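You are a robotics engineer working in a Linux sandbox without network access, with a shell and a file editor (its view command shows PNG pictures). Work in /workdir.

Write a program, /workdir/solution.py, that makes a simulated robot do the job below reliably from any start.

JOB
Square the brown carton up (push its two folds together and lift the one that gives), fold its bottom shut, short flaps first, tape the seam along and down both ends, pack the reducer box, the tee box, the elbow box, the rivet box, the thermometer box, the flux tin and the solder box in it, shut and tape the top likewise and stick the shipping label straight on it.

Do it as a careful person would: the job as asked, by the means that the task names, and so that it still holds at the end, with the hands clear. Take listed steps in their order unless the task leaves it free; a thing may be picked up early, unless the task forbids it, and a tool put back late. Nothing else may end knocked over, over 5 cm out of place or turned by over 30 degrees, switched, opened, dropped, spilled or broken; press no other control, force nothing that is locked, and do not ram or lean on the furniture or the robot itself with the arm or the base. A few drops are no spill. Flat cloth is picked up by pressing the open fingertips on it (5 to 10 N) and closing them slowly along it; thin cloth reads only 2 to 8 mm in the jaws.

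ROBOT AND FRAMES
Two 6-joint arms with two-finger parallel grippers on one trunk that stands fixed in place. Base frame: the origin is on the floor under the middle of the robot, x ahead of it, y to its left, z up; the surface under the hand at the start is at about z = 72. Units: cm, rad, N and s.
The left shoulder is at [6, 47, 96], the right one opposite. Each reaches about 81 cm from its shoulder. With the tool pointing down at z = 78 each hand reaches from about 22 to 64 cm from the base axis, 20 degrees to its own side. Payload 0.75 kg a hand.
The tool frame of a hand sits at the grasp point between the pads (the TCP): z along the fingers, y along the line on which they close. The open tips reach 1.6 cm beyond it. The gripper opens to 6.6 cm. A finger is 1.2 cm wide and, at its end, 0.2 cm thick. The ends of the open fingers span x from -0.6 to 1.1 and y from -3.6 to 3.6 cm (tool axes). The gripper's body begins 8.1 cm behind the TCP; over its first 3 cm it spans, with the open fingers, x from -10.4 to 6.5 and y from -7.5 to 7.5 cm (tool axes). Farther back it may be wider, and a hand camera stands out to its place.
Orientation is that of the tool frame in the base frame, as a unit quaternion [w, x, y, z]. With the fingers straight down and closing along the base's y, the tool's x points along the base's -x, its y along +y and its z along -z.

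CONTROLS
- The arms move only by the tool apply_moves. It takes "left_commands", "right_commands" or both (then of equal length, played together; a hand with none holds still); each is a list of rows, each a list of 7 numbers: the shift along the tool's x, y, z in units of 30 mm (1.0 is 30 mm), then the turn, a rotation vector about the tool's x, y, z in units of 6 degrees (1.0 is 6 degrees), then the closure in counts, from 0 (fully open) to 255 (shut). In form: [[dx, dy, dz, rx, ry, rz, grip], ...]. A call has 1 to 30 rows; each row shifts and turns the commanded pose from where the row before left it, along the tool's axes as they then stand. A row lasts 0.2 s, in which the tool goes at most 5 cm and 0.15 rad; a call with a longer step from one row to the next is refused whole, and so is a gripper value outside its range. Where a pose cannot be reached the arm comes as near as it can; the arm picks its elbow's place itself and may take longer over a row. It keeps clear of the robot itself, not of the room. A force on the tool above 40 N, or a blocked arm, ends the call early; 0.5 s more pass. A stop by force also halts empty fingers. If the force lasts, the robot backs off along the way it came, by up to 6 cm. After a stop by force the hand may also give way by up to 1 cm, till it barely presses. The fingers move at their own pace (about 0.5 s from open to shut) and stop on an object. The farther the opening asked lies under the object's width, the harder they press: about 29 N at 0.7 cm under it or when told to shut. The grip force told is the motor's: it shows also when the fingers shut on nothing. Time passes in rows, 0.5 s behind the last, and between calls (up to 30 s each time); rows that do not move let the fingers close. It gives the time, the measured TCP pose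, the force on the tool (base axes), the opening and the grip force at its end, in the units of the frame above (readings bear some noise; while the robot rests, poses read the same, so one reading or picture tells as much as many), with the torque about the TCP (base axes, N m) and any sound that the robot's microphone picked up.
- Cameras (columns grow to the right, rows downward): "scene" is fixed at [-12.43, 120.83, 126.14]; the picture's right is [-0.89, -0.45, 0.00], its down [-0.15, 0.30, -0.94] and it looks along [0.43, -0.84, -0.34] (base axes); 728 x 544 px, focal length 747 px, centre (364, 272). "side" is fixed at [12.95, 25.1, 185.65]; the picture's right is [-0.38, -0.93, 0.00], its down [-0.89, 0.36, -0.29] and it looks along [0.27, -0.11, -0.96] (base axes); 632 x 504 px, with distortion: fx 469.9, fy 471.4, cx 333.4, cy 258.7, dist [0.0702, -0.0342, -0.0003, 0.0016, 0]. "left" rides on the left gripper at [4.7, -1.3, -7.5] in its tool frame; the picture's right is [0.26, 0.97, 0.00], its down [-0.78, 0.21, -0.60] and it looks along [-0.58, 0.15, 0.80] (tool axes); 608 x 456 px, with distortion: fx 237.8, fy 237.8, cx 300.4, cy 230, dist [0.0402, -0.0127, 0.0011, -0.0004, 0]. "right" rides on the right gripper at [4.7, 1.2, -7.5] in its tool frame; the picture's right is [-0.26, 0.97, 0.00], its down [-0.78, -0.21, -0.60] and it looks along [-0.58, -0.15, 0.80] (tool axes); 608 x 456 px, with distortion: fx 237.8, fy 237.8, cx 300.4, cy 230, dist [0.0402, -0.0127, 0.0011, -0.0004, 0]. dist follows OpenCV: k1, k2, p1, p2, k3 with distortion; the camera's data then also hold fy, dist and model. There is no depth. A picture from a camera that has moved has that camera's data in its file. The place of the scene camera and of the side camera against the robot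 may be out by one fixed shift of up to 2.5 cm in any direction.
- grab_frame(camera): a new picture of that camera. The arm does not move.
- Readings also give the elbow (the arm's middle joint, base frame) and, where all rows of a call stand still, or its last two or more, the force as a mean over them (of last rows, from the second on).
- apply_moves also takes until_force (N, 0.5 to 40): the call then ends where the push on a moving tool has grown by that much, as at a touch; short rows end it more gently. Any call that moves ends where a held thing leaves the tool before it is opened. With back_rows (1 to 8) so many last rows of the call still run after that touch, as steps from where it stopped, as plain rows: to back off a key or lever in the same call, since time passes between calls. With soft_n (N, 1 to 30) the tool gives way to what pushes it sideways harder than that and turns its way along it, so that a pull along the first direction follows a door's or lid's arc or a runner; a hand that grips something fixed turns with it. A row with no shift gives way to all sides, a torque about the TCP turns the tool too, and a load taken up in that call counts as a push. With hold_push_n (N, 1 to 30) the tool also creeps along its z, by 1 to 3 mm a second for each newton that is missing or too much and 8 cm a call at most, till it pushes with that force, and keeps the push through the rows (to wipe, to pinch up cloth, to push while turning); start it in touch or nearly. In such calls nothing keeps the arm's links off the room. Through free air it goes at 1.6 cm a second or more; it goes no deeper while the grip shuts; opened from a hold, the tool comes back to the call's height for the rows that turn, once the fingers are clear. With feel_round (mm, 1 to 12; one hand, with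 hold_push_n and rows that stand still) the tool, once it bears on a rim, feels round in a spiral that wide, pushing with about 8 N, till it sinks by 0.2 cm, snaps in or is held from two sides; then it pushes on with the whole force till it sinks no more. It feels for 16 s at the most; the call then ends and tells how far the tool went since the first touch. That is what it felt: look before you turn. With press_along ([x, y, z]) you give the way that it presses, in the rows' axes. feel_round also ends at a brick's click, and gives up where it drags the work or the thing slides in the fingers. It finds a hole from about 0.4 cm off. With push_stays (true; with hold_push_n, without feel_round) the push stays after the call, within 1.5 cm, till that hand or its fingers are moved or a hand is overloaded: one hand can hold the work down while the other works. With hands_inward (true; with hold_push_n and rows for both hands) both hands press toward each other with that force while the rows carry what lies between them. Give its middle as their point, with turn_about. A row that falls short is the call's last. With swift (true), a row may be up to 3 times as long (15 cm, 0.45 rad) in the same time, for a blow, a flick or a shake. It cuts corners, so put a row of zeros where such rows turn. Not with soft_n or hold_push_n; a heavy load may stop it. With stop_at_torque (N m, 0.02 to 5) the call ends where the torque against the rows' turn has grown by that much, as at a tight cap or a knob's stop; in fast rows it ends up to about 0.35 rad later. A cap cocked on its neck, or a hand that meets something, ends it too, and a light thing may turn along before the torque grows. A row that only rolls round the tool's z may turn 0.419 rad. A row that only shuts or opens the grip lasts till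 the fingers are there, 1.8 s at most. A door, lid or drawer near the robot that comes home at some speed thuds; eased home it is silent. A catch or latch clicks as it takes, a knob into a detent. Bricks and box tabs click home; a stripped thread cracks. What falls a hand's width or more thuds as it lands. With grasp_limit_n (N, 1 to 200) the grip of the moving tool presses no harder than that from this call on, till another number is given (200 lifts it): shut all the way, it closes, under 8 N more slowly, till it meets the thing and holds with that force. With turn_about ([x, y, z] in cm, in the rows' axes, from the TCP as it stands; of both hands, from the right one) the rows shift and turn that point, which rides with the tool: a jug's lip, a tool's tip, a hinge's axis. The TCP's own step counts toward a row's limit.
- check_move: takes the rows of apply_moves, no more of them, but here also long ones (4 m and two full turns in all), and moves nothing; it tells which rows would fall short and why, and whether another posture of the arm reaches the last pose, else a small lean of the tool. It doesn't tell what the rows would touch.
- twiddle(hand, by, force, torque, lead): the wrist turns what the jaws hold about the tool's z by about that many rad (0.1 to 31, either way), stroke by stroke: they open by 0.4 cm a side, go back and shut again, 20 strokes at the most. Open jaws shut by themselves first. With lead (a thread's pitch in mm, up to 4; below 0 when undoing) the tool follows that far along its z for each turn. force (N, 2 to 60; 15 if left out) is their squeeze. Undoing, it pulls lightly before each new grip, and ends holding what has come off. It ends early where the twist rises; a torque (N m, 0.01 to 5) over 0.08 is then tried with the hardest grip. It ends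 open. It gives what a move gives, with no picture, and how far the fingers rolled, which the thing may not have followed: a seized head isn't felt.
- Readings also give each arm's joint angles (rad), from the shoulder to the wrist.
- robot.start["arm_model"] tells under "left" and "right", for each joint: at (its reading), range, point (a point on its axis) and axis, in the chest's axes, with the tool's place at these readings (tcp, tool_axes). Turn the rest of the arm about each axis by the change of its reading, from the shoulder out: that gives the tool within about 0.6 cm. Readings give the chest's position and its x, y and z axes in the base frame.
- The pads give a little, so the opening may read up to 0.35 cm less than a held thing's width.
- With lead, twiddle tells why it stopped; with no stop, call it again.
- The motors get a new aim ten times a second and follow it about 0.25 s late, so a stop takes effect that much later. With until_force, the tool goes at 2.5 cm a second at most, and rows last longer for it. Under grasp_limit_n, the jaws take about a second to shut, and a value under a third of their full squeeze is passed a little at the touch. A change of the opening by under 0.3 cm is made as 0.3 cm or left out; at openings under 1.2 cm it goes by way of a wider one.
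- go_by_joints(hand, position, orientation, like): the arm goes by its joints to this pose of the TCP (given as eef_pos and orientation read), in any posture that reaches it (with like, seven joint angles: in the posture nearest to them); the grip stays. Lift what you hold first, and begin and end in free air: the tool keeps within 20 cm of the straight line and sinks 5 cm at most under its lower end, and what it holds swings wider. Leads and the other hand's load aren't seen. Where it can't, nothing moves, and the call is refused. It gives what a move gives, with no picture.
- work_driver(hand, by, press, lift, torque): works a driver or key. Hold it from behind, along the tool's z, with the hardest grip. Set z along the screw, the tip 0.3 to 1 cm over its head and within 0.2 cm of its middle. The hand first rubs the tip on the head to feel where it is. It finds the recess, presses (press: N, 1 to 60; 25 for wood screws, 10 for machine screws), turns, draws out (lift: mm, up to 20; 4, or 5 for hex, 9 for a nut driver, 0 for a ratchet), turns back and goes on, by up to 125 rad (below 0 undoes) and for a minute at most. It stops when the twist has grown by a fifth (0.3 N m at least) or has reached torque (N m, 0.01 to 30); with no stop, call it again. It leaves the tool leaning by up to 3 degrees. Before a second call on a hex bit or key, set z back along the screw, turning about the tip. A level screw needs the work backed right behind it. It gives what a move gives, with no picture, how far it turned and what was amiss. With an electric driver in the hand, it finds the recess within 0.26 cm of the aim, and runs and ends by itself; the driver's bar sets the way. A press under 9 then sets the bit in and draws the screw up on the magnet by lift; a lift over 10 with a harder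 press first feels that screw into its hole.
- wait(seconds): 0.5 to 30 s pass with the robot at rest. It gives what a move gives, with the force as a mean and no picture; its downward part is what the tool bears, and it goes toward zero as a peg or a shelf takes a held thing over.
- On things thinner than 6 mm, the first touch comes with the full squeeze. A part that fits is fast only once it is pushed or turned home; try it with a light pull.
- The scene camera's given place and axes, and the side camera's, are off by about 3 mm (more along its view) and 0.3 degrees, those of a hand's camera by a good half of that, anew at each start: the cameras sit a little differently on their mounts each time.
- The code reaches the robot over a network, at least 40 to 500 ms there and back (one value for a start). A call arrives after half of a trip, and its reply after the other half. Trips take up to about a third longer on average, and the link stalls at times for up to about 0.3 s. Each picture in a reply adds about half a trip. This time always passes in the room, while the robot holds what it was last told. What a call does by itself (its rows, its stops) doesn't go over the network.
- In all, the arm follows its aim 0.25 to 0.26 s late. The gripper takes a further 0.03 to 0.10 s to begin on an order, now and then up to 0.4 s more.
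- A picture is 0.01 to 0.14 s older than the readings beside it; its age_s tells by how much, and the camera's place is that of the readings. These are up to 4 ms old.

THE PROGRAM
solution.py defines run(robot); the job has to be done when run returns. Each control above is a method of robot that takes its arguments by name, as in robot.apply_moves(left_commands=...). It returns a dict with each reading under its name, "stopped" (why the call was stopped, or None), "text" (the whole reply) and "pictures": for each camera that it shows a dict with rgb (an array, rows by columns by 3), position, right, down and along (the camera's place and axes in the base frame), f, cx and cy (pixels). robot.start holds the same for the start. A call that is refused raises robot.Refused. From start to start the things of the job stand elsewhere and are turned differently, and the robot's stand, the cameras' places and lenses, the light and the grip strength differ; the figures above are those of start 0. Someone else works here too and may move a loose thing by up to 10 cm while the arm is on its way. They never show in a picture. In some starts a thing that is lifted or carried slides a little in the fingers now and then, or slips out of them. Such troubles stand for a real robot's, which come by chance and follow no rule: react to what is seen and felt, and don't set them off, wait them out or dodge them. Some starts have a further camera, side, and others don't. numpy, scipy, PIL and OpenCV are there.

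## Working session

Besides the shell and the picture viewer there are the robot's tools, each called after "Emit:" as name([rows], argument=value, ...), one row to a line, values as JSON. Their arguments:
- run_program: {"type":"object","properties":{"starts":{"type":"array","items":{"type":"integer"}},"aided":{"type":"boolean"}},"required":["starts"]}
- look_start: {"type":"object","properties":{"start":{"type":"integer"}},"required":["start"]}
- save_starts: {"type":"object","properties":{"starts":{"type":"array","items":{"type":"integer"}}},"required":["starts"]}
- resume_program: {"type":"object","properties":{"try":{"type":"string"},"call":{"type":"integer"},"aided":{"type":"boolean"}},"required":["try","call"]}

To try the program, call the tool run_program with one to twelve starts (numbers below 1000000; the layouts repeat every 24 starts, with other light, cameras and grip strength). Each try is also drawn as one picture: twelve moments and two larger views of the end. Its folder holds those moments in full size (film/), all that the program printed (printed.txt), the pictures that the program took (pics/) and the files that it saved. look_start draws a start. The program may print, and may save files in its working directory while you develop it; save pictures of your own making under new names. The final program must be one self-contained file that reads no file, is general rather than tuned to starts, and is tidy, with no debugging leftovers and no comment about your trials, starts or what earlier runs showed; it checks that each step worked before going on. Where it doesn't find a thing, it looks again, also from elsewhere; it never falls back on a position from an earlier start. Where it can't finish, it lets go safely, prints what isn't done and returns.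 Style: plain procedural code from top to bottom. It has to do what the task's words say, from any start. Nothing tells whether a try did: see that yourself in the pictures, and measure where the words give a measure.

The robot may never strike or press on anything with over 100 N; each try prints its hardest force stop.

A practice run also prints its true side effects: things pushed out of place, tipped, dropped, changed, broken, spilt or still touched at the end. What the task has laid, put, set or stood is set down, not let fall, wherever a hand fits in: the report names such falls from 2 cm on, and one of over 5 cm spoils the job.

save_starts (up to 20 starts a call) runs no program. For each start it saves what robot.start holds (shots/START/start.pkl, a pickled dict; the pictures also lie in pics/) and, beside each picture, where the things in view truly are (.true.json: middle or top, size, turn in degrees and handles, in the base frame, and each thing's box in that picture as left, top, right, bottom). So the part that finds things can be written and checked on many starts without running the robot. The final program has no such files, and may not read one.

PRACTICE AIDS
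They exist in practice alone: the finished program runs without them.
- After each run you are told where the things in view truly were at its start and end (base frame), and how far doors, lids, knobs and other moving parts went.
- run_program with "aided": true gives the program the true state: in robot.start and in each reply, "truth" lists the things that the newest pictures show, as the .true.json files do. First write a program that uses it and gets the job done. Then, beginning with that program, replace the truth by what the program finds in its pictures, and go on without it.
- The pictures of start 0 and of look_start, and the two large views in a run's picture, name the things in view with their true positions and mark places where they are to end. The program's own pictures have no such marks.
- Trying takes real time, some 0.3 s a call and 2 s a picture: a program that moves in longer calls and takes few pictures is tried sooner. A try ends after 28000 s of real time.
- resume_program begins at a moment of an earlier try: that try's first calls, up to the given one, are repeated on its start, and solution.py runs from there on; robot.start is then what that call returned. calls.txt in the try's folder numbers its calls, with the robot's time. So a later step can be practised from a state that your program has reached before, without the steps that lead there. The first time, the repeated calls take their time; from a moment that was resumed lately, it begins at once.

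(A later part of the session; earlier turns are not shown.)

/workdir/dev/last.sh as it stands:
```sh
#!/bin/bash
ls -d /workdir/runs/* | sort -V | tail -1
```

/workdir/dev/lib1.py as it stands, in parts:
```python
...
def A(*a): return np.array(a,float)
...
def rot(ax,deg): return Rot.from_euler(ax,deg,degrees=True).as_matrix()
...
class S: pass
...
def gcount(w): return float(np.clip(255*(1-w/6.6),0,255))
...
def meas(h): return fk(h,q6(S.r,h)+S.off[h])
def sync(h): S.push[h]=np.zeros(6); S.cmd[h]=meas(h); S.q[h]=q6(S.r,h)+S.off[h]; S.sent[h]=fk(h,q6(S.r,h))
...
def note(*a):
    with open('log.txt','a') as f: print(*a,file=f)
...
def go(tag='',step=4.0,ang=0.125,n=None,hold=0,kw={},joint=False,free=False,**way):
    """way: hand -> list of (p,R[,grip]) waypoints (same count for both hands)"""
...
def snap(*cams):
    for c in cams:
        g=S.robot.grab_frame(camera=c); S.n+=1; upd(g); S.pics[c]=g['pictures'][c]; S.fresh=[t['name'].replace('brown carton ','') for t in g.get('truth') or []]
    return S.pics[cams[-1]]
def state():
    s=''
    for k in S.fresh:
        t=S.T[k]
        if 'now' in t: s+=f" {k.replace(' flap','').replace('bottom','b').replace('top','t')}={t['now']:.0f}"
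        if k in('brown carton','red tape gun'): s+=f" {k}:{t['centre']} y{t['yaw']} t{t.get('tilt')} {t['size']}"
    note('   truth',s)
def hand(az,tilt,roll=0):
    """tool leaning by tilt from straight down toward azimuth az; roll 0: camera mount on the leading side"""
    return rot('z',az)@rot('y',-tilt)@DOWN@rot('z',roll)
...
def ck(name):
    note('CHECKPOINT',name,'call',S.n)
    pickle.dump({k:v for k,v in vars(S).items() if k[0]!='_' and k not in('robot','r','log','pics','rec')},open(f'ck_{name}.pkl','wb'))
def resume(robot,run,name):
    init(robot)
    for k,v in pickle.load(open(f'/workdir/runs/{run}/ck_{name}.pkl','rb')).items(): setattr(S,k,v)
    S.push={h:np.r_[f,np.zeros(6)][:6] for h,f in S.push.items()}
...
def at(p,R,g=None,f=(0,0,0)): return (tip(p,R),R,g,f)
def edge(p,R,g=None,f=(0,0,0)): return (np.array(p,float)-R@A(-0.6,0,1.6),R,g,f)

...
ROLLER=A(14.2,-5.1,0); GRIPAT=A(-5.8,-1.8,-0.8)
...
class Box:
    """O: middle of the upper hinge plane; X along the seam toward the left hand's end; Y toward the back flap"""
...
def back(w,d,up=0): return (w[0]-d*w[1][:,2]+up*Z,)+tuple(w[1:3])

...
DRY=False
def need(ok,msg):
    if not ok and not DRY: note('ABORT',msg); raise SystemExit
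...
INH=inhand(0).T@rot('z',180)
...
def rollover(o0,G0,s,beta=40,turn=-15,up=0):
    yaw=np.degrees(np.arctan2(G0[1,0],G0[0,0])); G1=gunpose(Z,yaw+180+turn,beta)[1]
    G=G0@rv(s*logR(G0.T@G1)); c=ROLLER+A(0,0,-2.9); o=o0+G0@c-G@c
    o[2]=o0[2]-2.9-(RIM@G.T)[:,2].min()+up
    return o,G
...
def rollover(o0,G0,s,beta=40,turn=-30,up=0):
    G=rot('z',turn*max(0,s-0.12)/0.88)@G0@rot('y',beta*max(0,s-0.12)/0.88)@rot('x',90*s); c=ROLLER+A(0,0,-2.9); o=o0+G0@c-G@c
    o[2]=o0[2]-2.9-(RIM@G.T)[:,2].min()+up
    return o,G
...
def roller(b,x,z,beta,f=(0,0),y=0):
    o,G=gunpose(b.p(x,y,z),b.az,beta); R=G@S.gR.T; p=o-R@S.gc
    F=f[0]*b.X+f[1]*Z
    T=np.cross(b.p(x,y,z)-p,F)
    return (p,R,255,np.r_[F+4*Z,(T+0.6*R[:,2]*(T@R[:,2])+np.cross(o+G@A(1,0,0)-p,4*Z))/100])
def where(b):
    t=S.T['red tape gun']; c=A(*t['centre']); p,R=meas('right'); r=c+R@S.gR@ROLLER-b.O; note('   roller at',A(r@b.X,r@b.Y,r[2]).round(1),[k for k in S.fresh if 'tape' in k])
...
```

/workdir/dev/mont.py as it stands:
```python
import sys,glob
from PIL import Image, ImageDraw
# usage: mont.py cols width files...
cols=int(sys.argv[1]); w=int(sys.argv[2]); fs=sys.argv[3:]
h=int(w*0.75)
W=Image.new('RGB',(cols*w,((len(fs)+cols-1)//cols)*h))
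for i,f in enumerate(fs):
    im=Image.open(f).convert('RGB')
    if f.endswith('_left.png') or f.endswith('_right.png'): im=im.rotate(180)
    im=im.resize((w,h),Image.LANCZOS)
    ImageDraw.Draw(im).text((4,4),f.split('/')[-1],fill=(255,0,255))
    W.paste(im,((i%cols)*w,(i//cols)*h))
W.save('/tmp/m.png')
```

```bash
cd /workdir/dev; for f in e19 e20 e23 e25 e30 e32 e31 dry; do echo "#### $f"; cat $f.py; done; cat l.sh
```

```text
#### e19
def gunin():
    if DRY or 'red tape gun' not in S.fresh: return
    t=S.T['red tape gun']; p,R=meas('right'); c=R.T@(A(*t['centre'])-p); h=R.T@(A(*t['handles'][0])-p); note('   gun in hand',c.round(1),h.round(1),t['centre'],t['yaw'],t['tilt'])
def run(robot):
    again(robot,8,142)
    b=seen(); note(b.O,b.az); S.P=b.pts(90,90,50,50)
    if DRY: b=Box((40.6,3,90.65),136)
    o0=A(45.3,-34.9,76.1); G0=rot('z',9)
    def first(o0,G0): p,R,_,_=grip(o0,G0); return (p,rot('z',0)@G0@rot('x',11)@INH,0)
    P=[back(first(o0,G0),10),first(o0,G0)]+[grip(*rollover(o0,G0,s)) for s in np.linspace(0.12,1,8)]
    q=[x for x in branches('right',P) if x[1][0][4]<0][0]; note('   plan',q[0])
    go('away',right=(S.cmd['right'][0]+A(5,-20,0),))
    go('above',joint={'right':q[1][0]},free=True,right=P[0]); snap('right'); state()
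    if not DRY: t=S.T['red tape gun']; o0=A(*t['centre']); G0=rot('z',t['yaw'])
    go('low',free=True,right=back(first(o0,G0),4)); go('low',free=True,step=1.5,right=first(o0,G0)); settle('right'); snap('right'); state()
    go('shut',n=3,hold=3,right=(None,None,255)); snap('right'); gunin()
    W=lambda s,up=0: grip(*rollover(o0,G0,s,up=up),f=2.5*Z)
    go('roll',step=2,ang=0.1,right=[W(s) for s in np.linspace(0.15,0.5,4)]); snap('right'); gunin()
    go('roll',step=2,ang=0.1,right=[W(s) for s in np.linspace(0.6,0.85,3)]); snap('right'); gunin()
    go('lift',step=2,ang=0.1,right=[grip(*rollover(o0,G0,1,up=u),f=4*Z) for u in(3,10)]); snap('right','scene','side'); gunin()
    ck('gun')
    go('near',step=3,ang=0.1,right=grip(*gunpose(b.p(-19,0,-3),b.az,85),f=4*Z)); snap('right'); gunin()
    def top(z,w,f=0): return at(b.p(7.5,0,z),hand(b.az+180,25),gcount(w),-f*Z)
    q=plan(left=[top(8,6.6),top(0,3)])
    go('above',joint=q,free=True,left=top(8,6.6)); go('close',step=1,left=[top(5.3,6.6),top(3,4.5,6),top(0.6,3.2,10),top(0.5,3.2,15)]); snap('left','scene','side'); state()
    ck('held')
#### e20
def run(robot):
    again(robot,8,164)
    b=seen(); holdgun()
    if DRY: b=Box((40.6,3,90.65),136); S.cmd['right']=roller(b,-19,-3,85)[:2]; S.q['right']=ik('right',*S.cmd['right'],S.q['right'])
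    note(b.O,b.az); S.P=b.pts(90,90,90,90)
    def top(z,w,f=0): return at(b.p(7.5,0,z),hand(b.az+180,25),gcount(w),-f*Z)
    q=plan(left=[top(8,6.6),top(0,3)])
    go('above',joint=q,free=True,left=top(8,6.6)); go('close',step=1,left=[top(5.3,6.6),top(3,6.6,8),top(0.7,6.6,16),top(0.6,6.6,20)]); snap('scene','side'); state()
    need(min(now('back bottom flap'),now('front bottom flap'))>85,'flaps')
    if not DRY: b=seen()
    go('wall',step=1.5,free=True,right=roller(b,-15.5,-5,85)); settle('right'); snap('side'); where(b)
    ck('wall')
    go('touch',step=0.5,hold=3,right=[roller(b,-13.5,-5,85),roller(b,-13.5,-5,85,(6,0))]); snap('right','side'); where(b); state()
    go('up',step=0.7,right=roller(b,-13.5,0.3,85,(6,0))); snap('side'); where(b); state()
    go('round',step=0.5,right=[roller(b,-12.35-1.15*np.cos(a),0.3+1.15*np.sin(a),85,(6*np.cos(a),-6*np.sin(a))) for a in np.radians([30,60,90])]+[roller(b,-8,1.5,75,(0,-7))]); snap('left','side'); where(b); state()
    go('top',step=1,right=roller(b,-3,1.5,75,(0,-7))); snap('left','right','scene','side'); where(b); state()
    ck('half')
#### e23
def run(robot):
    resume(robot,'040_start8','wall'); S.obst.pop('roll',0); S.obst.pop('handle',0)
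    b=Box((40.8,2.75,90.65),136)
    def top(z,w,f=0): return at(b.p(7.5,0,z),hand(b.az+180,25),gcount(w),-f*Z)
    def side(z,f=0,x=-3,y=5.8): return edge(b.p(x,y,z),hand(b.az+120,30),gcount(3),-f*Z)
    go('turn',step=2,free=True,right=roller(b,-15.5,-6,100))
    go('touch',step=0.5,hold=2,right=[roller(b,-13.5,-6,100),roller(b,-13.5,-6,100,(7,0))]); snap('side'); where(b)
    go('upw',step=0.5,right=roller(b,-13.5,-3,100,(7,0))); go('upw',step=0.5,right=roller(b,-13.5,0,100,(7,0))); snap('side'); where(b)
    go('round',step=0.5,right=[roller(b,-13.3,1.3,95,(5,0)),roller(b,-12.2,1.5,90,(3,-3)),roller(b,-11,1.35,85,(2,-10))]); snap('side'); where(b)
    for x in(-7,-3):
        go('top',step=0.5,right=roller(b,x,1.35,85,(2,-10))); snap('side'); where(b)
    go('lift',step=1.5,left=[top(0.6,6.6),top(5,6.6),at(b.p(9,11,5),hand(b.az+150,25))])
    go('top',step=1,right=roller(b,4,1.35,85,(2,-10))); go('top',step=0.5,right=roller(b,10,1.35,85,(2,-10))); snap('side'); where(b); state()
    go('over',step=2.5,free=True,left=side(4)); snap('left'); go('press',step=1,left=[side(0.2),side(0.2,15)])
    ck('edge')
    go('round',step=0.5,right=[roller(b,11.5,1.35,70,(2,-9)),roller(b,13,1.2,55,(2,-6)),roller(b,14,0.3,50,(0,-3)),roller(b,13.8,-0.8,48,(0,-2))]); snap('scene'); where(b); state()
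    go('down',step=0.5,right=[roller(b,13.5,-1.5,48,(-6,-2)),roller(b,13.5,-5.5,48,(-6,-2))]); snap('scene'); where(b); state()
    ck('tail')
    for be in(58,68,78):
        go(f'cut{be}',step=0.7,right=roller(b,13.5+max(0,be-61)*0.04,-5.5,be,(-6,0))); snap('scene'); where(b)
    go('off',step=1,right=roller(b,18,-5,70)); go('off',step=2,right=roller(b,18,8,70)); go('off',step=3,right=roller(b,5,8,70,y=-12)); snap('scene','side'); state()
    ck('cut')
    go('look',step=3,right=[roller(b,-20,8,60,y=-12),roller(b,-45,0,15,y=-8)]); snap('right')
#### e25
def run(robot):
    resume(robot,'043_start8','tail'); S.obst.pop('roll',0); S.obst.pop('handle',0)
    b=Box((40.8,2.75,90.65),136); S.P=b.pts(90,90,90,90); S.n=204; sync('right')
    need(go('off',step=1.5,right=[roller(b,15.8,-5,90),roller(b,15.5,3.5,90)]),'off')
    p,R=S.cmd['left']; go('up',left=[(p+5*Z,),(p+A(0,22,8),)])
    o0=A(45.3,-35,76.1); G0=rot('z',10)
    def W(s,up=0,f=2.5):
        o,G=rollover(o0,G0,s,up=up); R=G@INH; return (o-R@S.gc,R,255,f*Z)
    go('home',step=3,ang=0.1,right=[roller(b,-16,4,85),W(1,12,4),W(0.85,3,4)])
    go('unroll',step=2,ang=0.1,right=[W(s) for s in np.linspace(0.85,0.13,7)]); snap('right'); state()
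    go('open',n=2,hold=1,right=W(0.13,f=0)[:2]+(gcount(4.5),)); go('up',right=back(S.cmd['right'],12)); snap('right'); state()
    R,p=hand(b.az-35,20),b.p(-22,-7,2)
    go('look',joint=plan(right=[(p,R),(p+Z,R)]),right=(p,R,0)); snap('right','side'); state(); obstacles()
    ck('taped'); S.P=None
    O,B=boxpose() if not DRY else (b.O-5.05*Z,np.column_stack([-b.X,-Z,b.Y]))
    O,B=tipover(O,B,A(43,3),-88,0)
    ck('lying')
    if not DRY: O,B=boxpose()
    O,B=tipover(O,B,A(38,6),-90,2.5)
    ck('over')
#### e30
def run(robot):
    resume(robot,'049_start8','lying'); obstacles()
    O,B=boxpose(); O,B=tipover(O,B,A(36.5,2.5),-90,2.5)
    b=seen() if not DRY else Box((36.5,2.5,82.8),90); S.P=b.pts(); note(b.O,b.az)
    W=lambda a,d=0,up=0: {h:back(inner(b,s,a,d=d),0,up) if up else inner(b,s,a,d=d) for h,s in(('left',1),('right',-1))}
    q=plan(**{h:[W(0,1.2,5)[h],W(0)[h],W(32)[h]] for h in SH})
    go('up',left=(S.cmd['left'][0]+8*Z,),right=(S.cmd['right'][0]+8*Z,))
    go('above',joint=q,free=True,**W(0,1.2,5)); go('low',step=2,**W(0,1.2))
    go('spread',step=1,**{h:[W(a)[h] for a in(0,8,20,32)] for h in SH}); snap('side'); state()
    go('off',step=1.5,**{h:[W(10,1)[h],W(10,1,6)[h]] for h in SH}); snap('side'); state()
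    p,R=S.cmd['right']; go('away',right=(p+A(3,-25,4),))
    ck('spread')
    for k in ITEMS:
        b=b if DRY else seen(); S.P=b.pts(0,0,-12,-12); t=S.T[k]; S.obst.pop(k)
        q,P,g=packplan(b,A(*t['centre']),t['yaw'],t['size'],*SLOTS[k])
        go('above',joint={'left':ik('left',*P[2],q)},free=True,left=P[2]+(g,)); go('low',free=True,left=back(P[1],0,4.5)); go('low',step=1.5,left=P[1])
        go('shut',n=2,hold=2,left=(None,None,255))
        need(go('lift',free=True,left=P[2:4]),'lift')
        need(go('down',step=1.5,left=P[4:]),'down')
        go('open',n=2,hold=1,left=(None,None,gcount(t['size'][1]+1.5)))
        need(go('up',step=2.5,left=P[-3:2:-1]),'up'); snap('left'); state(); note('   ',k,{a:S.T[k].get(a) for a in('centre','yaw','tilt')})
    go('away',left=(A(35,35,105),hand(-40,10))); snap('side'); state()
    ck('packed')
#### e32
def run(robot):
    resume(robot,'052_start8','packed'); obstacles()
    for k in ITEMS: S.obst.pop(k,0)
    b=seen(); b2=Box((39,2,b.O[2]),150); note(b.O,b.az); S.P=b.pts(0,0,-10,-10)
    q=plan(left=[back(shortflap(b,1,-10,7,d=1),4),shortflap(b,1,112),anchor(b,9),anchor(b,0),takeover(b,45),takeover(b,90)],right=[back(shortflap(b,-1,-10,7,d=1),4),shortflap(b,-1,112),hinge(b,0,10,4),hinge(b,50,0,4)])
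    go('above',joint=q,free=True,left=back(shortflap(b,1,-10,7,d=1),4),right=back(shortflap(b,-1,-10,7,d=1),4))
    go('low',free=True,step=2,left=shortflap(b,1,-10,7,d=1),right=shortflap(b,-1,-10,7,d=1)); S.P=b.pts(90,90,-10,-10)
    arc=((0,6.5),(20,6.9),(40,7),(60,6.6))
    go('both',step=1,left=[shortflap(b,1,a,r) for a,r in arc+((80,6),(100,5.5),(115,5.2))],right=[shortflap(b,-1,a,r) for a,r in arc]); snap('side'); state()
    go('over',step=2,left=[shortflap(b,1,85,5.5,rest=62),shortflap(b,1,58,5.5,d=0.5),shortflap(b,1,58,5.5,d=3),anchor(b,8,0.8),anchor(b,5,0.8)])
    go('near',step=1,left=[anchor(b,2,0.6,2),anchor(b,-0.3,0.4,5),anchor(b,-0.3,0,5)])
    go('far',step=1,right=[shortflap(b,-1,a,r) for a,r in((80,6),(100,5.5),(118,5.2))]); snap('side'); state()
    need(now('right top flap')>95,'far flap')
    if not DRY: b=seen()
    go('over',step=2.5,right=[shortflap(b,-1,85,5.5,rest=62),shortflap(b,-1,58,5.5,d=0.5),shortflap(b,-1,58,5.5,d=4),at(b.p(-7,3,10.5),hand(b.az,15),gcount(5)),hinge(b,0,10.5,5,-0.6)])
    go('low',step=2.5,free=True,right=[hinge(b,0,7,5,-0.6),hinge(b,0,4,4,0.2)]); settle('right')
    go('press',step=1,right=hinge(b,0,-0.2,2.8,0.2,4))
    go('pinch',n=3,hold=2,right=hinge(b,0,-0.2,0,f=4)); snap('side'); state()
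    S.P=b.pts(90,90,90); go('fold',step=0.5,ang=0.08,right=[hinge(b,a,-0.2,0,f=3) for a in(20,40,51)]); snap('side'); state()
    ck('first'); S.P=b.pts(90,90,54)
    go('over',step=2,free=True,left=[anchor(b,2,0.8),anchor(b,9,0.8),takeover(b,46,d=3),takeover(b,46,d=0.8)]); go('take',step=0.6,left=takeover(b,53))
    go('open',n=2,hold=1,right=hinge(b,50,0.3,1.4)); w=hinge(b,50,4.5,1.4,x=-17)
    go('out',step=1.5,right=[hinge(b,50,3,1.4,x=-8),hinge(b,50,4.2,1.4,x=-11),w,(w[0]+8*Z-2*b.X,)]); snap('side'); state()
    S.P=b.pts(90,90,90)
    go('back',step=0.8,left=[takeover(b,a) for a in(65,78,93)]); snap('side'); state()
    if not DRY: b=seen()
    mid=[Box(b.O+(b2.O-b.O)*s,b.az+(b2.az-b.az)*s) for s in np.linspace(0,1,6)]
    def pin(b,z,w,f=0,y=0): return at(b.p(-7,-8.67-y,z),hand(b.az,20),gcount(w),-f*Z)
    go('above',joint=True,free=True,right=pin(b,11,5,y=1)); go('low',free=True,right=pin(b,3,5,y=0.7)); go('pinch',n=3,hold=2,right=pin(b,3,0))
    go('off',step=1.5,left=[takeover(b,70,d=0.2),takeover(b,50,d=0.2),takeover(b,40,d=3)]); S.P=b2.pts(85,85,46)
    go('away',left=(S.cmd['left'][0]+A(0,14,6),)); snap('side'); state()
    go('yaw',step=1.5,ang=0.09,right=[pinch(m,3.2,0) for m in mid[1:]]); go('set',n=2,right=pinch(b2,3,0,3)); snap('side'); state()
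    ck('yawed')
    b=b2 if DRY else seen(); S.P=b.pts(90,90,90); note(b.O,b.az)
    q=plan(left=[sideanchor(b,8.5,0.8),sideanchor(b,0)]); go('above',joint=q,free=True,left=sideanchor(b,8.5,0.8))
    go('back',step=1,left=[sideanchor(b,5,0.8,2),sideanchor(b,0.2,0.5,8),sideanchor(b,0.1,0,8)]); snap('side'); state()
    go('open',n=2,hold=1,right=pinch(b2,3,4)); go('up',right=pin(b2,11,4,y=0.7))
    go('above',joint=True,free=True,right=back(frontflap(b,-18,d=1),4)); go('low',free=True,right=frontflap(b,-18,d=1)); S.P=b.pts(90,90,90,90)
    go('front',step=1,right=[frontflap(b,a) for a in(-8,5,20,40,60,75)]+[frontflap(b,92,f=3)]); snap('side'); state()
    go('off',step=2,right=[frontflap(b,60,d=0.3),frontflap(b,40,d=2),back(frontflap(b,30,d=4),12)],left=[sideanchor(b,3,0.8),sideanchor(b,8,0.8),(sideanchor(b,8,0.8)[0]+A(-5,12,3),)]); snap('side','scene'); state()
    ck('loose')
    if not DRY: b=seen()
    S.P=b.pts(90,90,50,50); t=S.T['red tape gun']; o0=A(*t['centre']); G0=rot('z',t['yaw'])
    def first(o0,G0): p,R,_,_=grip(o0,G0); return (p+0.4*Z,G0@rot('x',11)@INH,gcount(5.5))
    P=[back(first(o0,G0),10),first(o0,G0)]+[grip(*rollover(o0,G0,s)) for s in np.linspace(0.12,1,8)]
    q=[x for x in branches('right',P) if x[1][0][4]<0][0]; note('   plan',q[0])
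    go('away',right=(S.cmd['right'][0]+A(5,-20,4),))
    go('above',joint={'right':q[1][0]},free=True,right=P[0]); snap('right'); state(); S.obst.pop('roll',0); S.obst.pop('handle',0)
    t=S.T['red tape gun']; o0=A(*t['centre']); G0=rot('z',t['yaw'])
    go('low',free=True,right=back(first(o0,G0),4)); go('low',free=True,step=1.5,right=first(o0,G0)); settle('right')
    go('shut',n=3,hold=3,right=(None,None,255))
    W=lambda s,up=0: grip(*rollover(o0,G0,s,up=up),f=2.5*Z)
    go('roll',step=2,ang=0.1,right=[W(s) for s in np.linspace(0.15,0.85,7)])
    go('lift',step=2,ang=0.1,right=[grip(*rollover(o0,G0,1,up=u),f=4*Z) for u in(3,10)])
    go('near',step=3,ang=0.1,right=grip(*gunpose(b.p(-19,0,2),b.az,85),f=4*Z)); holdgun(); S.gun=1
    def top(z,w,f=0): return at(b.p(7.5,0,z),hand(b.az+180,25),gcount(w),-f*Z)
    def side(z,f=0,x=-3,y=5.8): return edge(b.p(x,y,z),hand(b.az+120,30),gcount(3),-f*Z)
    q=plan(left=[top(8,6.6),top(0,3),side(3)]); S.P=b.pts(90,90,90,90)
    go('above',joint=q,free=True,left=top(8,6.6)); go('close',step=1,left=[top(5.3,6.6),top(3,6.6,8),top(0.7,6.6,16),top(0.6,6.6,20)]); snap('side'); state()
    if not DRY: b=seen()
    S.b=(b.O,b.az)
    go('turn',step=2,free=True,right=roller(b,-15.5,-5.5,100)); ck('wall')
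    go('touch',step=0.5,hold=2,right=[roller(b,-13.5,-5.5,100),roller(b,-13.5,-5.5,100,(7,0))])
    go('upw',step=0.5,right=roller(b,-13.5,0,100,(7,0)))
    go('round',step=0.5,right=[roller(b,-13.3,1.3,95,(5,0)),roller(b,-12.2,1.5,90,(3,-3)),roller(b,-11,1.35,85,(2,-10))])
    go('top',step=0.7,right=roller(b,-3,1.35,85,(2,-10))); snap('side'); where(b)
    go('lift',step=1.5,left=[top(0.6,6.6),top(5,6.6),at(b.p(9,11,5),hand(b.az+150,25))])
    go('top',step=1,right=roller(b,9,1.35,85,(2,-10))); snap('side'); where(b); state()
    go('over',step=2.5,free=True,left=side(4)); go('press',step=1,left=[side(0.2),side(0.2,15)])
    ck('edge')
    go('round',step=0.5,right=[roller(b,11.3,1.35,65,(2,-9)),roller(b,13,1.2,48,(2,-6)),roller(b,14,0.3,42,(0,-3)),roller(b,13.8,-0.8,39,(0,-2))]); snap('scene'); where(b); state()
    go('down',step=0.5,right=[roller(b,13.5,-1.5,38,(-6,-2)),roller(b,13.5,-5.2,38,(-6,-2))]); snap('scene'); where(b); state()
    ck('tail')
    need(go('cut',step=0.7,right=[roller(b,13.5+max(0,be-61)*0.04,-5.2,be,(-6,0)) for be in(50,60,70,80)]),'cut'); snap('scene'); where(b)
    need(go('off',step=1.5,right=[roller(b,15.8,-4.5,88),roller(b,15.5,3.5,88)]),'off')
    p,R=S.cmd['left']; go('up',left=[(p+5*Z,),(p+A(0,22,12),)])
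    def W(s,up=0,f=2.5):
        o,G=rollover(o0,G0,s,up=up); R=G@INH; return (o-R@S.gc,R,255,f*Z)
    need(go('home',step=3,ang=0.1,right=[roller(b,-10,4,80),roller(b,-18,4,60),W(1,12,4),W(0.85,3,4)]),'home')
    go('unroll',step=2,ang=0.1,right=[W(s) for s in np.linspace(0.85,0.13,7)]); snap('right'); state()
    go('open',n=2,hold=1,right=W(0.13,f=0)[:2]+(gcount(4.5),)); go('up',right=back(S.cmd['right'],12)); S.gun=0; snap('right','side','scene'); state()
    ck('taped')
#### e31
def run(robot):
    resume(robot,'052_start8','packed'); obstacles()
    c=A(*S.T['shipping label']['centre']); yaw=S.T['shipping label']['yaw']+90; u=rot('z',yaw)@A(1,0,0); v=np.cross(Z,u)
    for p,R in((c-9*u+4*Z,hand(yaw,50)),(c-4*u+11*v+3*Z,hand(yaw-60,45)),):
        go('look',joint=plan(right=[(p,R),(p+Z,R)]),right=(p,R,0)); snap('right'); note(S.T['shipping label'])
#### dry
# dry.py run ck : runs solution.py against a perfect kinematic robot, from a checkpoint; prints warnings only
import sys,os,pickle,numpy as np
os.makedirs('/tmp/dry',exist_ok=True); os.chdir('/tmp/dry'); open('log.txt','w').close()
G={}; exec(open('/workdir/solution.py').read(),G)
K=pickle.load(open(f'/workdir/runs/{sys.argv[1]}/ck_{sys.argv[2]}.pkl','rb'))
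class Fake:
    def __init__(s):
        s.q={h:K['q'][h]-K['off'][h] for h in K['q']}; s.g=dict(K['grip']); s.t=0; s.start=s.read()
    def read(s):
        r=dict(clock=s.t,stopped=None,text='',pictures={c:{} for c in('side','scene','left','right')},truth=list(K['T'].values()))
        for h,q in s.q.items():
            r[h+'_joint angles']=np.insert(q,2,0); r[h+'_opening']=6.6*(1-s.g[h]/255); r[h+'_grasp_force']=0; r[h+'_wrist_force']=[0,0,0]; r[h+'_wrist_torque']=[0,0,0]
        return r
    def apply_moves(s,**k):
        for h in s.q:
            rows=k.get(h+'_commands')
            if not rows: continue
            p,R=G['fk'](h,s.q[h]); n=len(rows)
            for w in rows:
                p=p+R@np.array(w[:3])*3; R=R@G['rv'](np.radians(6)*np.array(w[3:6])); s.q[h]=G['solve'](h,p,R,s.q[h]); s.g[h]=w[6]
        s.t+=0.2*n+0.7; return s.read()
    def go_by_joints(s,hand,position,orientation,like):
        s.q[hand]=np.delete(like,2); s.t+=4; print('HOP',hand); return s.read()
    def grab_frame(s,camera): return s.read()
    def wait(s,seconds): s.t+=seconds; return s.read()
f=Fake(); G['DRY']=True
try: G['run'](f)
finally:
    last=None
    for l in open('log.txt'):
        if any(k in l for k in('plan','CLEAR','limit','beyond','CHECK')):
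            if l[:12]!=last or 'plan' in l or 'XCLEAR' in l or 'DCLEAR' in l: print(l.strip().replace('np.float64',''))
            last=l[:12]
    print('time',round(f.t))
#!/bin/bash
# l.sh cols width pattern nlines : short log; montage of the last pictures matching pattern (5th arg: how many)
D=$(/workdir/dev/last.sh)
sed -E 's/ q\[[^]]*\]//g; s/ \[24.0, 10.1, 0.4\]//; s/ \[30.7, 12.5, 5.8\]//; s/\. / /g; s/\.\]/]/g; s/np.float64//g' $D/log.txt | cut -c1-240 | tail -n ${4:-100} | grep -v -E '\] (above|low|settle|up|away) [^Sh]*$' | sed -E 's/ (left|back|front|right) [bt]=-?0\b//g; s/ back wall=[0-9]+//; s/ o0.0//g; s/red tape gun/gun/; s/brown carton/C/; s/the force on the tool passed its limit at//'
tail -5 $D/printed.txt
python3 /workdir/dev/mont.py $1 $2 $(ls $D/pics/*png | grep -v '/000_' | grep -E "${3:-.}" | tail -n ${5:-12})
```

```bash
cd /workdir; cat >> dev/lib1.py <<'EOF'
def rollerat(b):
    p,R=meas('right'); r=p+R@(S.gc+S.gR@ROLLER)-b.O; return A(r@b.X,r@b.Y,r[2])
def trace(b,tag,way,loose,step=0.5,hold=0):
    """rolls along the way; loose marks the box axes in which nothing holds the roller, so that its error there is corrected"""
    c=S.corr; ok=go(tag,step=step,hold=hold,right=[roller(b,x+c[0],z+c[2],be,f,c[1]) for x,z,be,f in way])
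    at_=rollerat(b); e=A(way[-1][0],0,way[-1][1])-at_; S.corr=c+0.8*np.clip(e,-1.5,1.5)*A(*loose); note('   roller',at_.round(1),'corr',S.corr.round(1))
    if not ok: sync('left')
    return at_ if ok else None
EOF
cat > dev/e33.py <<'EOF'
def run(robot):
    resume(robot,'054_start8','wall'); b=Box(*S.b); S.corr=np.zeros(3)
    def top(z,w,f=0): return at(b.p(7.5,0,z),hand(b.az+180,25),gcount(w),-f*Z)
    def side(z,f=0,x=-3,y=5.8): return edge(b.p(x,y,z),hand(b.az+120,30),gcount(3),-f*Z)
    trace(b,'near',[(-14.5,-5.5,100,(0,0))],(0,1,1))
    trace(b,'touch',[(-13.5,-5.5,100,(0,0)),(-13.5,-5.5,100,(7,0))],(0,1,1),hold=2)
    trace(b,'upw',[(-13.5,-2.5,100,(7,0))],(0,1,1))
    trace(b,'upw',[(-13.5,0,100,(7,0))],(0,1,1))
    for k in range(3):
        r=trace(b,'round',[(-13.3,1,97,(5,0)),(-12.6,1.9,92,(2,0))][k>0:],(0,1,1))
        if DRY or r[2]>1.5: break
    for k in range(3):
        r=trace(b,'in',[(-11.6,1.8,87,(1,0))],(1,1,0))
        if DRY or r[0]>-12: break
    trace(b,'press',[(-11.3,1.35,85,(1,-10))],(0,1,0)); snap('side'); where(b)
    trace(b,'top',[(-7,1.35,85,(2,-10))],(1,1,0),0.7)
    trace(b,'top',[(-3,1.35,85,(2,-10))],(1,1,0),0.7); snap('side'); where(b)
    go('lift',step=1.5,left=[top(0.6,6.6),top(5,6.6),at(b.p(9,11,5),hand(b.az+150,25))])
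    trace(b,'top',[(3,1.35,85,(2,-10))],(1,1,0),1)
    trace(b,'top',[(9,1.35,85,(2,-10))],(1,1,0),1); snap('side'); where(b); state()
    go('over',step=2.5,free=True,left=side(4)); go('press',step=1,left=[side(0.2),side(0.2,15)])
    ck('edge')
    trace(b,'round',[(11.3,1.35,65,(2,-9))],(1,1,0))
    trace(b,'round',[(13,1.2,48,(2,-6)),(14,0.3,42,(0,-3)),(13.8,-0.8,39,(0,-2))],(0,1,0)); snap('scene'); where(b); state()
    trace(b,'down',[(13.5,-1.5,38,(-6,-2)),(13.5,-3,38,(-6,-2))],(0,1,1))
    trace(b,'down',[(13.5,-5.2,38,(-6,-2))],(0,1,1)); snap('scene'); where(b); state()
    ck('tail')
    need(trace(b,'cut',[(13.5+max(0,be-61)*0.04,-5.2,be,(-6,0)) for be in(50,60,70,80)],(0,1,1),0.7) is not None,'cut'); snap('scene'); where(b)
    need(go('off',step=1.5,right=[roller(b,15.8,-4.5,88),roller(b,15.5,3.5,88)]),'off')
    p,R=S.cmd['left']; go('up',left=[(p+5*Z,),(p+A(0,22,12),)])
    t=S.T['red tape gun']; o0=A(45.3,-35,76.1); G0=rot('z',10)
    def W(s,up=0,f=2.5):
        o,G=rollover(o0,G0,s,up=up); R=G@INH; return (o-R@S.gc,R,255,f*Z)
    need(go('home',step=3,ang=0.1,right=[roller(b,-10,4,80),roller(b,-18,4,60),W(1,12,4),W(0.85,3,4)]),'home')
    go('unroll',step=2,ang=0.1,right=[W(s) for s in np.linspace(0.85,0.13,7)]); snap('right'); state()
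    go('open',n=2,hold=1,right=W(0.13,f=0)[:2]+(gcount(4.5),)); go('up',right=back(S.cmd['right'],12)); S.gun=0; snap('right','side','scene'); state()
    ck('taped')
EOF
cat dev/lib1.py dev/e33.py > solution.py; python3 dev/dry.py 054_start8 wall
```

```text
HANDCLEAR over (-0.0, 'mount', 3)
HANDCLEAR press (0.0, 'mount', 3)
CHECKPOINT edge call 392
HANDCLEAR round (-0.3, 'mount', 1)
HANDCLEAR round (0.9, 'rail', 3)
CHECKPOINT tail call 398
HANDCLEAR cut (0.7, 'finger', 22)
HANDCLEAR off (0.7, 'finger', 0)
limit right [ 0.11  0.23  2.05 -2.98 -0.87 -0.22]
CHECKPOINT taped call 410
time 67
```

Emit:
resume_program(try="054_start8", call=375, aided=true)

```text
start 8: the program ran to its end; ended at 825 s after 35 calls; force stops 0; side effects: none; picture: runs/055_start8/film.png
truly, at the start (base frame, cm): brown carton middle [45.4, 2.7, 72.2], turned -90.0 degrees; reducer box middle [32.1, 45.3, 75.2], turned 9.0 degrees; brown carton inside top [41.0, 2.7, 80.8], turned -90.0 degrees; tee box middle [42.4, 46.7, 74.8], turned 4.0 degrees; elbow box middle [33.1, 37.6, 74.6], turned 8.0 degrees; rivet box middle [43.5, 39.0, 74.5], turned 11.0 degrees; thermometer box middle [34.2, 29.9, 74.7], turned 5.0 degrees; flux tin middle [44.5, 31.2, 74.6], turned 7.0 degrees; solder box middle [35.2, 22.1, 75.0], turned 10.0 degrees; shipping label middle [54.9, -49.4, 80.7], turned -80.0 degrees; brown carton front bottom flap middle [36.1, 2.7, 72.2], turned to 0.0 degrees (shut 90.0, open 0.0); brown carton left bottom flap middle [36.4, 6.2, 72.9], turned to 0.0 degrees (shut 90.0, open 0.0); brown carton back bottom flap middle [36.1, -14.3, 73.2], turned to 0.0 degrees (shut 90.0, open 0.0); brown carton left wall middle [45.4, 6.2, 72.9],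 turned to 2.0 degrees (shut 90.0, open 0.0); order board middle [38.8, 34.4, 72.6], turned 7.0 degrees; brown carton back wall middle [45.5, -14.3, 73.2], turned to 178.0 degrees (shut 90.0, open 0.0)
truly, at the end (base frame, cm): brown carton middle [66.2, -11.7, 77.2], turned -74.0 degrees; reducer box middle [64.4, -20.3, 74.7], turned 100.0 degrees; rivet box middle [56.4, -23.4, 74.0], turned 106.0 degrees; thermometer box middle [61.8, -13.0, 74.0], turned -72.0 degrees; flux tin middle [52.7, -19.2, 74.0], turned -16.0 degrees; shipping label middle [54.9, -49.4, 80.7], turned -81.0 degrees; red tape gun middle [45.1, -35.6, 76.1], turned 12.0 degrees; tape board middle [46.9, -43.6, 72.6], turned -81.0 degrees; label feeder middle [57.5, -49.0, 76.9], turned -81.0 degrees; order board middle [38.8, 34.4, 72.6], turned 7.0 degrees; brown carton back top flap middle [52.6, -16.2, 85.4], turned to 44.1 degrees (shut 90.0, open 0.0); brown carton right wall middle [61.2, -26.1, 77.2], turned to 87.8 degrees (shut 90.0, open 0.0); brown carton right top flap middle [59.9, -22.0, 82.0], turned to 88.7 degrees (shut 90.0, open 0.0); brown carton back wall middle [49.7, -17.0, 77.2], turned to 92.2 degrees (shut 90.0, open 0.0); carton leaflet middle [71.9, 20.6, 85.3], turned -87.0 degrees; brown carton right bottom flap middle [59.9, -22.0, 72.5], turned to 89.7 degrees (shut 90.0, open 0.0)
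truly, parts that move: brown carton front bottom flap turns from 90 (shut) to 0 (open) degrees: 0 at the start, 0 to 90.1 on the way, 90 at the end; brown carton left bottom flap turns from 90 (shut) to 0 (open) degrees: 0 at the start, 0 to 89.8 on the way, 89.8 at the end; brown carton back bottom flap turns from 90 (shut) to 0 (open) degrees: 0 at the start, 0 to 90.1 on the way, 90 at the end; brown carton left wall turns from 90 (shut) to 0 (open) degrees: 2 at the start, 2 to 87.8 on the way, 87.8 at the end; brown carton back wall turns from 90 (shut) to 0 (open) degrees: 178 at the start, 92.2 to 178 on the way, 92.2 at the end; brown carton right top flap turns from 90 (shut) to 0 (open) degrees: 0 at the start, 0 to 119 on the way, 88.7 at the end; brown carton right wall turns from 90 (shut) to 0 (open) degrees: 87.7 at the start, 87.7 to 87.8 on the way, 87.8 at the end; brown carton left top flap turns from 90 (shut) to 0 (open) degrees: 0 at the start, 0 to 112.3 on the way, 88.9 at the end
```

```bash
cd /workdir; dev/l.sh 3 500 'side|scene' 70 9
```

```text
[376 746] near r p[57.8 -9 95.1] d[0.1 -0.2 -1 ] a1 F[8 4 -8] o2.2
   roller [-14.4  -0.3  -6.4] corr [0  0.3 0.7]
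[377 749] touch r p[56.5 -7.6 95.6] d[-0.5 0.4 -1.2] a2 F[11 3 -9] o2.2 heard: rip
   roller [-12.1   0.1  -5.7] corr [0  0.2 0.9]
[378 751] upw r p[56.6 -7.4 98.8] d[-0.4 0.8 -1.2] a3 F[7 -0 -10] o2.3
   roller [-11.7   0.4  -2.4] corr [ 0  -0.2  0.8]
[379 753] upw r p[56.1 -7.4 101.3] d[-0.6 1 -1.1] a3 F[6 0 -10] o2.3
   roller [-11.5   0.2   0 ] corr [ 0  -0.3  0.8]
[380 756] round r p[53.2 -6 104 ] d[-0.4 0.5 -1 ] a3 F[8 6 -6] o2.2
   roller [-10.9  -0.4   2 ] corr [0  0  0.7]
[381 758] in r p[51.4 -4.6 104.1] d[-0.1 0.2 -1.1] a2 F[8 6 -7] o2.2
   roller [-10.7  -0.2   1.6] corr [-0.7  0.2  0.7]
[382 760] press r p[51 -4.4 104.1] d[-0.3 0.1 -0.6] a2 F[1 -0 7] o2.2
   roller [-11   -0.2   1.6] corr [-0.7  0.4  0.7]
   roller at [-10.6   0.5   1.4] ['gun']
[384 763] top r p[47.6 -1.9 104.2] d[-0.3 0.1 -0.5] a1 F[6 3 2] o2.2
   roller [-7.1  0   1.6] corr [-0.7  0.3  0.7]
[385 765] top r p[44 0.4 104.1] d[-0.4 0.2 -0.6] a1 F[4 4 2] o2.2 heard: snap
   roller [-2.8  0   1.5] corr [-0.8  0.3  0.7]
   roller at [-2.3  0.8  1.3] ['gun']
[387 770] lift l p[37.5 16.6 88.6] d[-0.1 0.2 -0.1] a0 F[6 -4 -2] o6.6
[388 772] top r p[38.9 3.6 104.1] d[-0.6 0.2 -0.7] a2 F[2 3 3] o2.2
   roller [ 3.5 -0.2  1.5] corr [-1.2  0.5  0.7]
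[389 774] top r p[34.3 6.7 104.1] d[-0.6 0.1 -0.7] a3 F[-1 -5 3] o2.2
   roller [ 9.1 -0.2  1.5] corr [-1.3  0.7  0.7]
   roller at [9.8 0.6 1.3] ['gun']
   truth  C:[43.9, 9.1, 77.2] y-33.0 t90 gun:[35.4, 5.4, 98.0] y35.0 t96 left t=90 front t=90 left wall=88 left b=90 back t=53 front b=90 right t=90 back b=90
   HANDCLEAR over (0.6, 'mount', 3)
[391 777] over l p[45 6.3 87.4] d[-0.1 0.1 0 ] a0 F[-7 5 1] o3.0
   HANDCLEAR press (-0.1, 'mount', 2)
[392 780] press l p[45.3 6.1 84.5] d[0.2 -0.1 1 ] a1 F[-9 8 28] o3.1
CHECKPOINT edge call 392
   HANDCLEAR round (0.3, 'mount', 0)
[393 784] round r p[27.2 11.6 103.6] d[-0.1 -0.2 -0.4] a3 F[1 -6 4] o2.2
   roller [11.1  0.2  1.4] corr [-1.1  0.5  0.7]
[394 791] round r p[18.3 17.3 96.9] d[0.1 -0.2 -0.4] a3 F[-0 -7 -2] o2.2
   roller [13.2  0  -1.2] corr [-1.1  0.5  0.7]
   roller at [13.8  0.6 -1.3] ['gun']
   truth  C:[43.9, 9.1, 77.2] y-33.0 t90 front t=90 gun:[22.3, 13.8, 94.2] y-27.0 t93 right t=90 back t=53 left t=90 front b=90 right wall=88 right b=90 back b=90 left b=90
[396 794] down r p[19.3 17 94.4] d[1.1 -0.5 -0.5] a1 F[-3 1 -1] o2.3
   roller [11.2  0.3 -2.8] corr [-1.1  0.3  0.6]
[397 795] down r p[19.4 16.7 91.9] d[1.3 -0.5 -0.6] a2 F[-2 2 -0] o2.3
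   roller [11.1  0.1 -5.3] corr [-1.1  0.2  0.7]
   roller at [11.8  0.6 -6.4] ['gun']
   truth  C:[43.9, 9.1, 77.2] y-33.0 t90 front t=90 gun:[23.3, 13.2, 88.7] y-28.0 t93 right t=90 back t=53 left t=90 front b=90 right wall=88 right b=90 back b=90 left b=90
CHECKPOINT tail call 398
[399 802] cut r p[28.5 10.3 99.1] d[-0.3 0.1 0.8] a3 F[-2 9 -1] o2.3
   roller [12.5  0.6 -3.6] corr [-1.1 -0.3 -0.5]
   roller at [14   0.8 -4.1] ['gun']
[401 805] off r p[29 9.7 105.1] d[-0 -0 -1] a1 F[0 1 -9] o2.2
[403 814] home r p[45.6 -35.2 91.5] d[0.3 -0.2 0.1] a2 F[-5 2 -1] o2.2
[404 820] unroll r p[39.6 -38.2 76.3] d[-0.2 0.1 -0 ] a1 F[3 0 -3] o2.2
   truth  C:[66.2, -11.7, 77.2] y-74.0 t90 gun:[45.5, -35.6, 77.0] y11.0 t5 right wall=88 right b=90 right t=89 back b=90 back t=44
[406 822] open r p[39.5 -38.3 76.3] d[-0.2 0.1 -0 ] a0 F[-0 0 0] o4.5
   truth  C:[66.2, -11.7, 77.2] y-74.0 t90 gun:[45.1, -35.6, 76.1] y12.0 t0 back t=44 right wall=88 right t=89 right b=90
CHECKPOINT taped call 410
```

View /tmp/m.png

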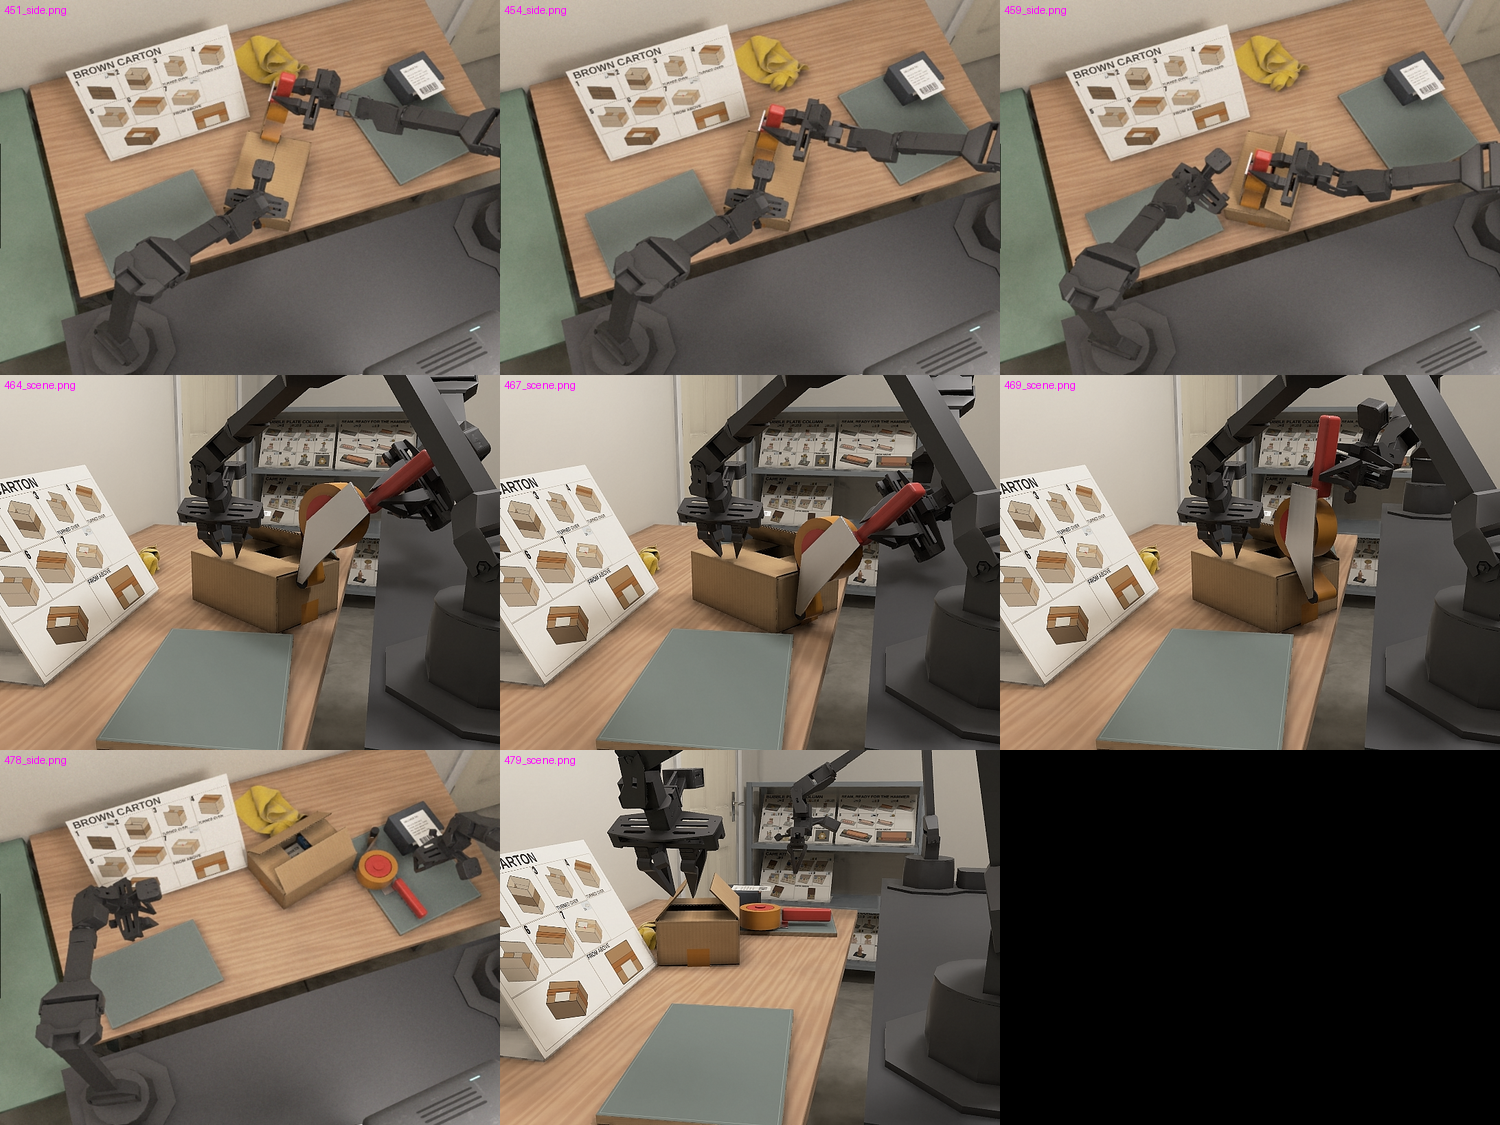

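```bash
cd /workdir; sed -E 's/ q\[[^]]*\]//g' runs/043_start8/log.txt | cut -c1-200 | grep -v truth | head -50; python3 -c "
import pickle;K=pickle.load(open('runs/054_start8/ck_wall.pkl','rb'));print(K['b'],K['gc'],K['gR'])
K=pickle.load(open('runs/040_start8/ck_wall.pkl','rb'));print(K['gc'],K['gR'])"; cat dev/crop.py; cat runs/055_start8/pics/451_side.json | head -c 600; ls runs/055_start8 runs/055_start8/film
```

```text
[175 300] turn r p[57.7 -11.8 104.8] d[0.1 -0.1 1. ] a1 F[-6. -2. -2.] o2.2
[176 302] touch r p[55.8 -9.7 103.6] d[-0.4 0.7 -0.2] a2 F[7. -0. -6.] o2.2
   roller at [-12.5   0.2  -5.9] ['red tape gun']
[178 305] upw r p[55.7 -9.4 106.2] d[-0.5 0.9 -0.5] a2 F[5. -2. -11.] o2.3
[179 307] upw r p[55.5 -9.3 109.3] d[-0.6 1. -0.5] a3 F[4. -2. -9.] o2.3 heard: rip
   roller at [-12.1   0.3  -0. ] ['red tape gun']
[181 312] round r p[49.8 -4.5 112.2] d[-0.8 0.5 0. ] a2 F[5. 5. 6.] o2.2 heard: rip
   roller at [-9.1 -0.2  1.3] ['red tape gun']
[183 316] top r p[47.2 -2.1 112.3] d[-0.6 0.1 0.2] a1 F[1. -1. 4.] o2.2 heard: rip
   roller at [-6.  -0.3  1.3] ['red tape gun']
[185 319] top r p[44.4 0.8 112.2] d[-0.5 0.2 0.1] a1 F[-2. -3. 6.] o2.2 heard: rip, rip
   roller at [-1.7 -0.1  1.3] ['red tape gun']
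[187 324] lift l p[42.1 17.8 97.3] d[0.3 0.2 0.2] a1 F[-4. 3. -2.] o6.6
[188 327] top r p[39.1 5.7 112.2] d[-0.7 0.2 0. ] a2 F[-1. -5. 5.] o2.2 heard: rip
[189 330] top r p[34.9 9.8 112.2] d[-0.6 0.2 0. ] a2 F[0. -5. 5.] o2.2 heard: rip, rip
   roller at [11.6 -0.2  1.2] ['red tape gun']
[191 333] over l p[47.8 6.3 96.1] d[0.5 0.2 0.4] a1 F[-8. 5. -2.] o3.0
[193 336] press l p[47.8 6.4 92.8] d[0.5 0.2 0.9] a1 F[0. 2. 30.] o3.1
CHECKPOINT edge call 193
[194 343] round r p[24.5 19.6 108. ] d[-1. 0.3 -1.5] a4 F[-0. -9. -3.] o2.2
[195 346] round r p[23.8 20.9 105.9] d[-0. 0. -0.9] a1 F[0. -4. -3.] o2.2
   roller at [14.3 -0.2 -1.9] ['red tape gun']
[197 350] down r p[25.2 20.5 102.1] d[1.2 -0.1 -0.1] a4 F[-2. 3. -0.] o2.3 heard: snap, rip, snap
   roller at [12.1  0.7 -5.6] ['red tape gun']
CHECKPOINT tail call 198
[199 352] cut58 r p[26.3 18.8 103.7] d[-0. 0.3 -0.1] a7 F[-3. 14. -5.] o2.3
   roller at [12.5  0.5 -5.2] ['red tape gun']
[201 355] cut68 r p[28. 16.8 105.4] d[-0.5 0.5 0.5] a7 F[-4. 13. -2.] o2.3
   roller at [13.4  0.4 -5. ] ['red tape gun']
[203 357] cut78 r p[30.1 14.7 106.5] d[-0.6 0.5 1.2] a6 F[-3. 12. 1.] o2.3
   roller at [14.3  0.4 -4.6] ['red tape gun']
[205 360] off r p[25.6 18.8 105.5] d[-0.4 0. 0. ] a2 F[-0. -9. -3.] o2.2
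[206 363] off r p[25.5 19.2 117.7] d[-0.5 0.3 -0.8] a2 F[-1. -7. -5.] o2.2
[207 364] off r p[25.8 17.2 109.3] d[0. 0. 0.] a0 F[-2. -7. -4.] o2.2 STOP row 3 (right hand): the force on the tool passed its limit at 40 N (t
CHECKPOINT cut call 209
[210 371] look r p[54.7 -20.3 99.9] d[-0.5 0.2 1. ] a2 F[-5. -2. -2.] o2.2
(array([39.4 ,  1.7 , 82.25]), 147.0) [ 6.07312404 -1.96262051 -0.72615619] [[ 0.99754295  0.          0.0700575 ]
 [-0.         -1.          0.        ]
 [ 0.0700575   0.         -0.99754295]]
[ 5.88235563 -1.90526098 -0.5499912 ] [[ 0.99254191  0.          0.12190389]
 [-0.         -1.          0.        ]
 [ 0.12190389  0.         -0.99254191]]
import sys,cv2,numpy as np,glob,subprocess
D=subprocess.check_output('/workdir/dev/last.sh').decode().strip(); out=[]
W=int(sys.argv[1])
for a in sys.argv[2:]:
    f,*r=a.split(':'); f=f if '/' in f else glob.glob(f'{D}/pics/{f}*png')[0]; im=cv2.imread(f)
    if r: x,y,w=map(int,r[0].split(',')); im=im[y:y+w*3//4,x:x+w]
    out.append(cv2.resize(im,(W,W*3//4),interpolation=cv2.INTER_CUBIC))
n=1800//W
while len(out)>n and len(out)%n: out.append(out[0]*0)
cv2.imwrite('/tmp/m.png',np.vstack([np.hstack(out[i:i+n]) for i in range(0,len(out),n)]))
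{"position": [-11.79, 20.26, 215.94], "right": [-0.3221, -0.9467, 0.0], "down": [-0.8904, 0.303, -0.3397], "along": [0.3216, -0.1094, -0.9405], "f": 694.3, "cx": 333.4, "cy": 258.7, "fy": 696.4, "dist": [0.0702, -0.0342, -0.0003, 0.0016, 0], "model": "radial", "age_s": 0.025}runs/055_start8:
calls.txt
ck_edge.pkl
ck_tail.pkl
ck_taped.pkl
film
film.png
log.txt
pics
printed.txt
solution.py

runs/055_start8/film:
00_620s.png
01_654s.png
02_691s.png
03_691s.png
04_731s.png
05_770s.png
06_791s.png
07_796s.png
08_802s.png
09_802s.png
10_825s.png
11_825s.png
```

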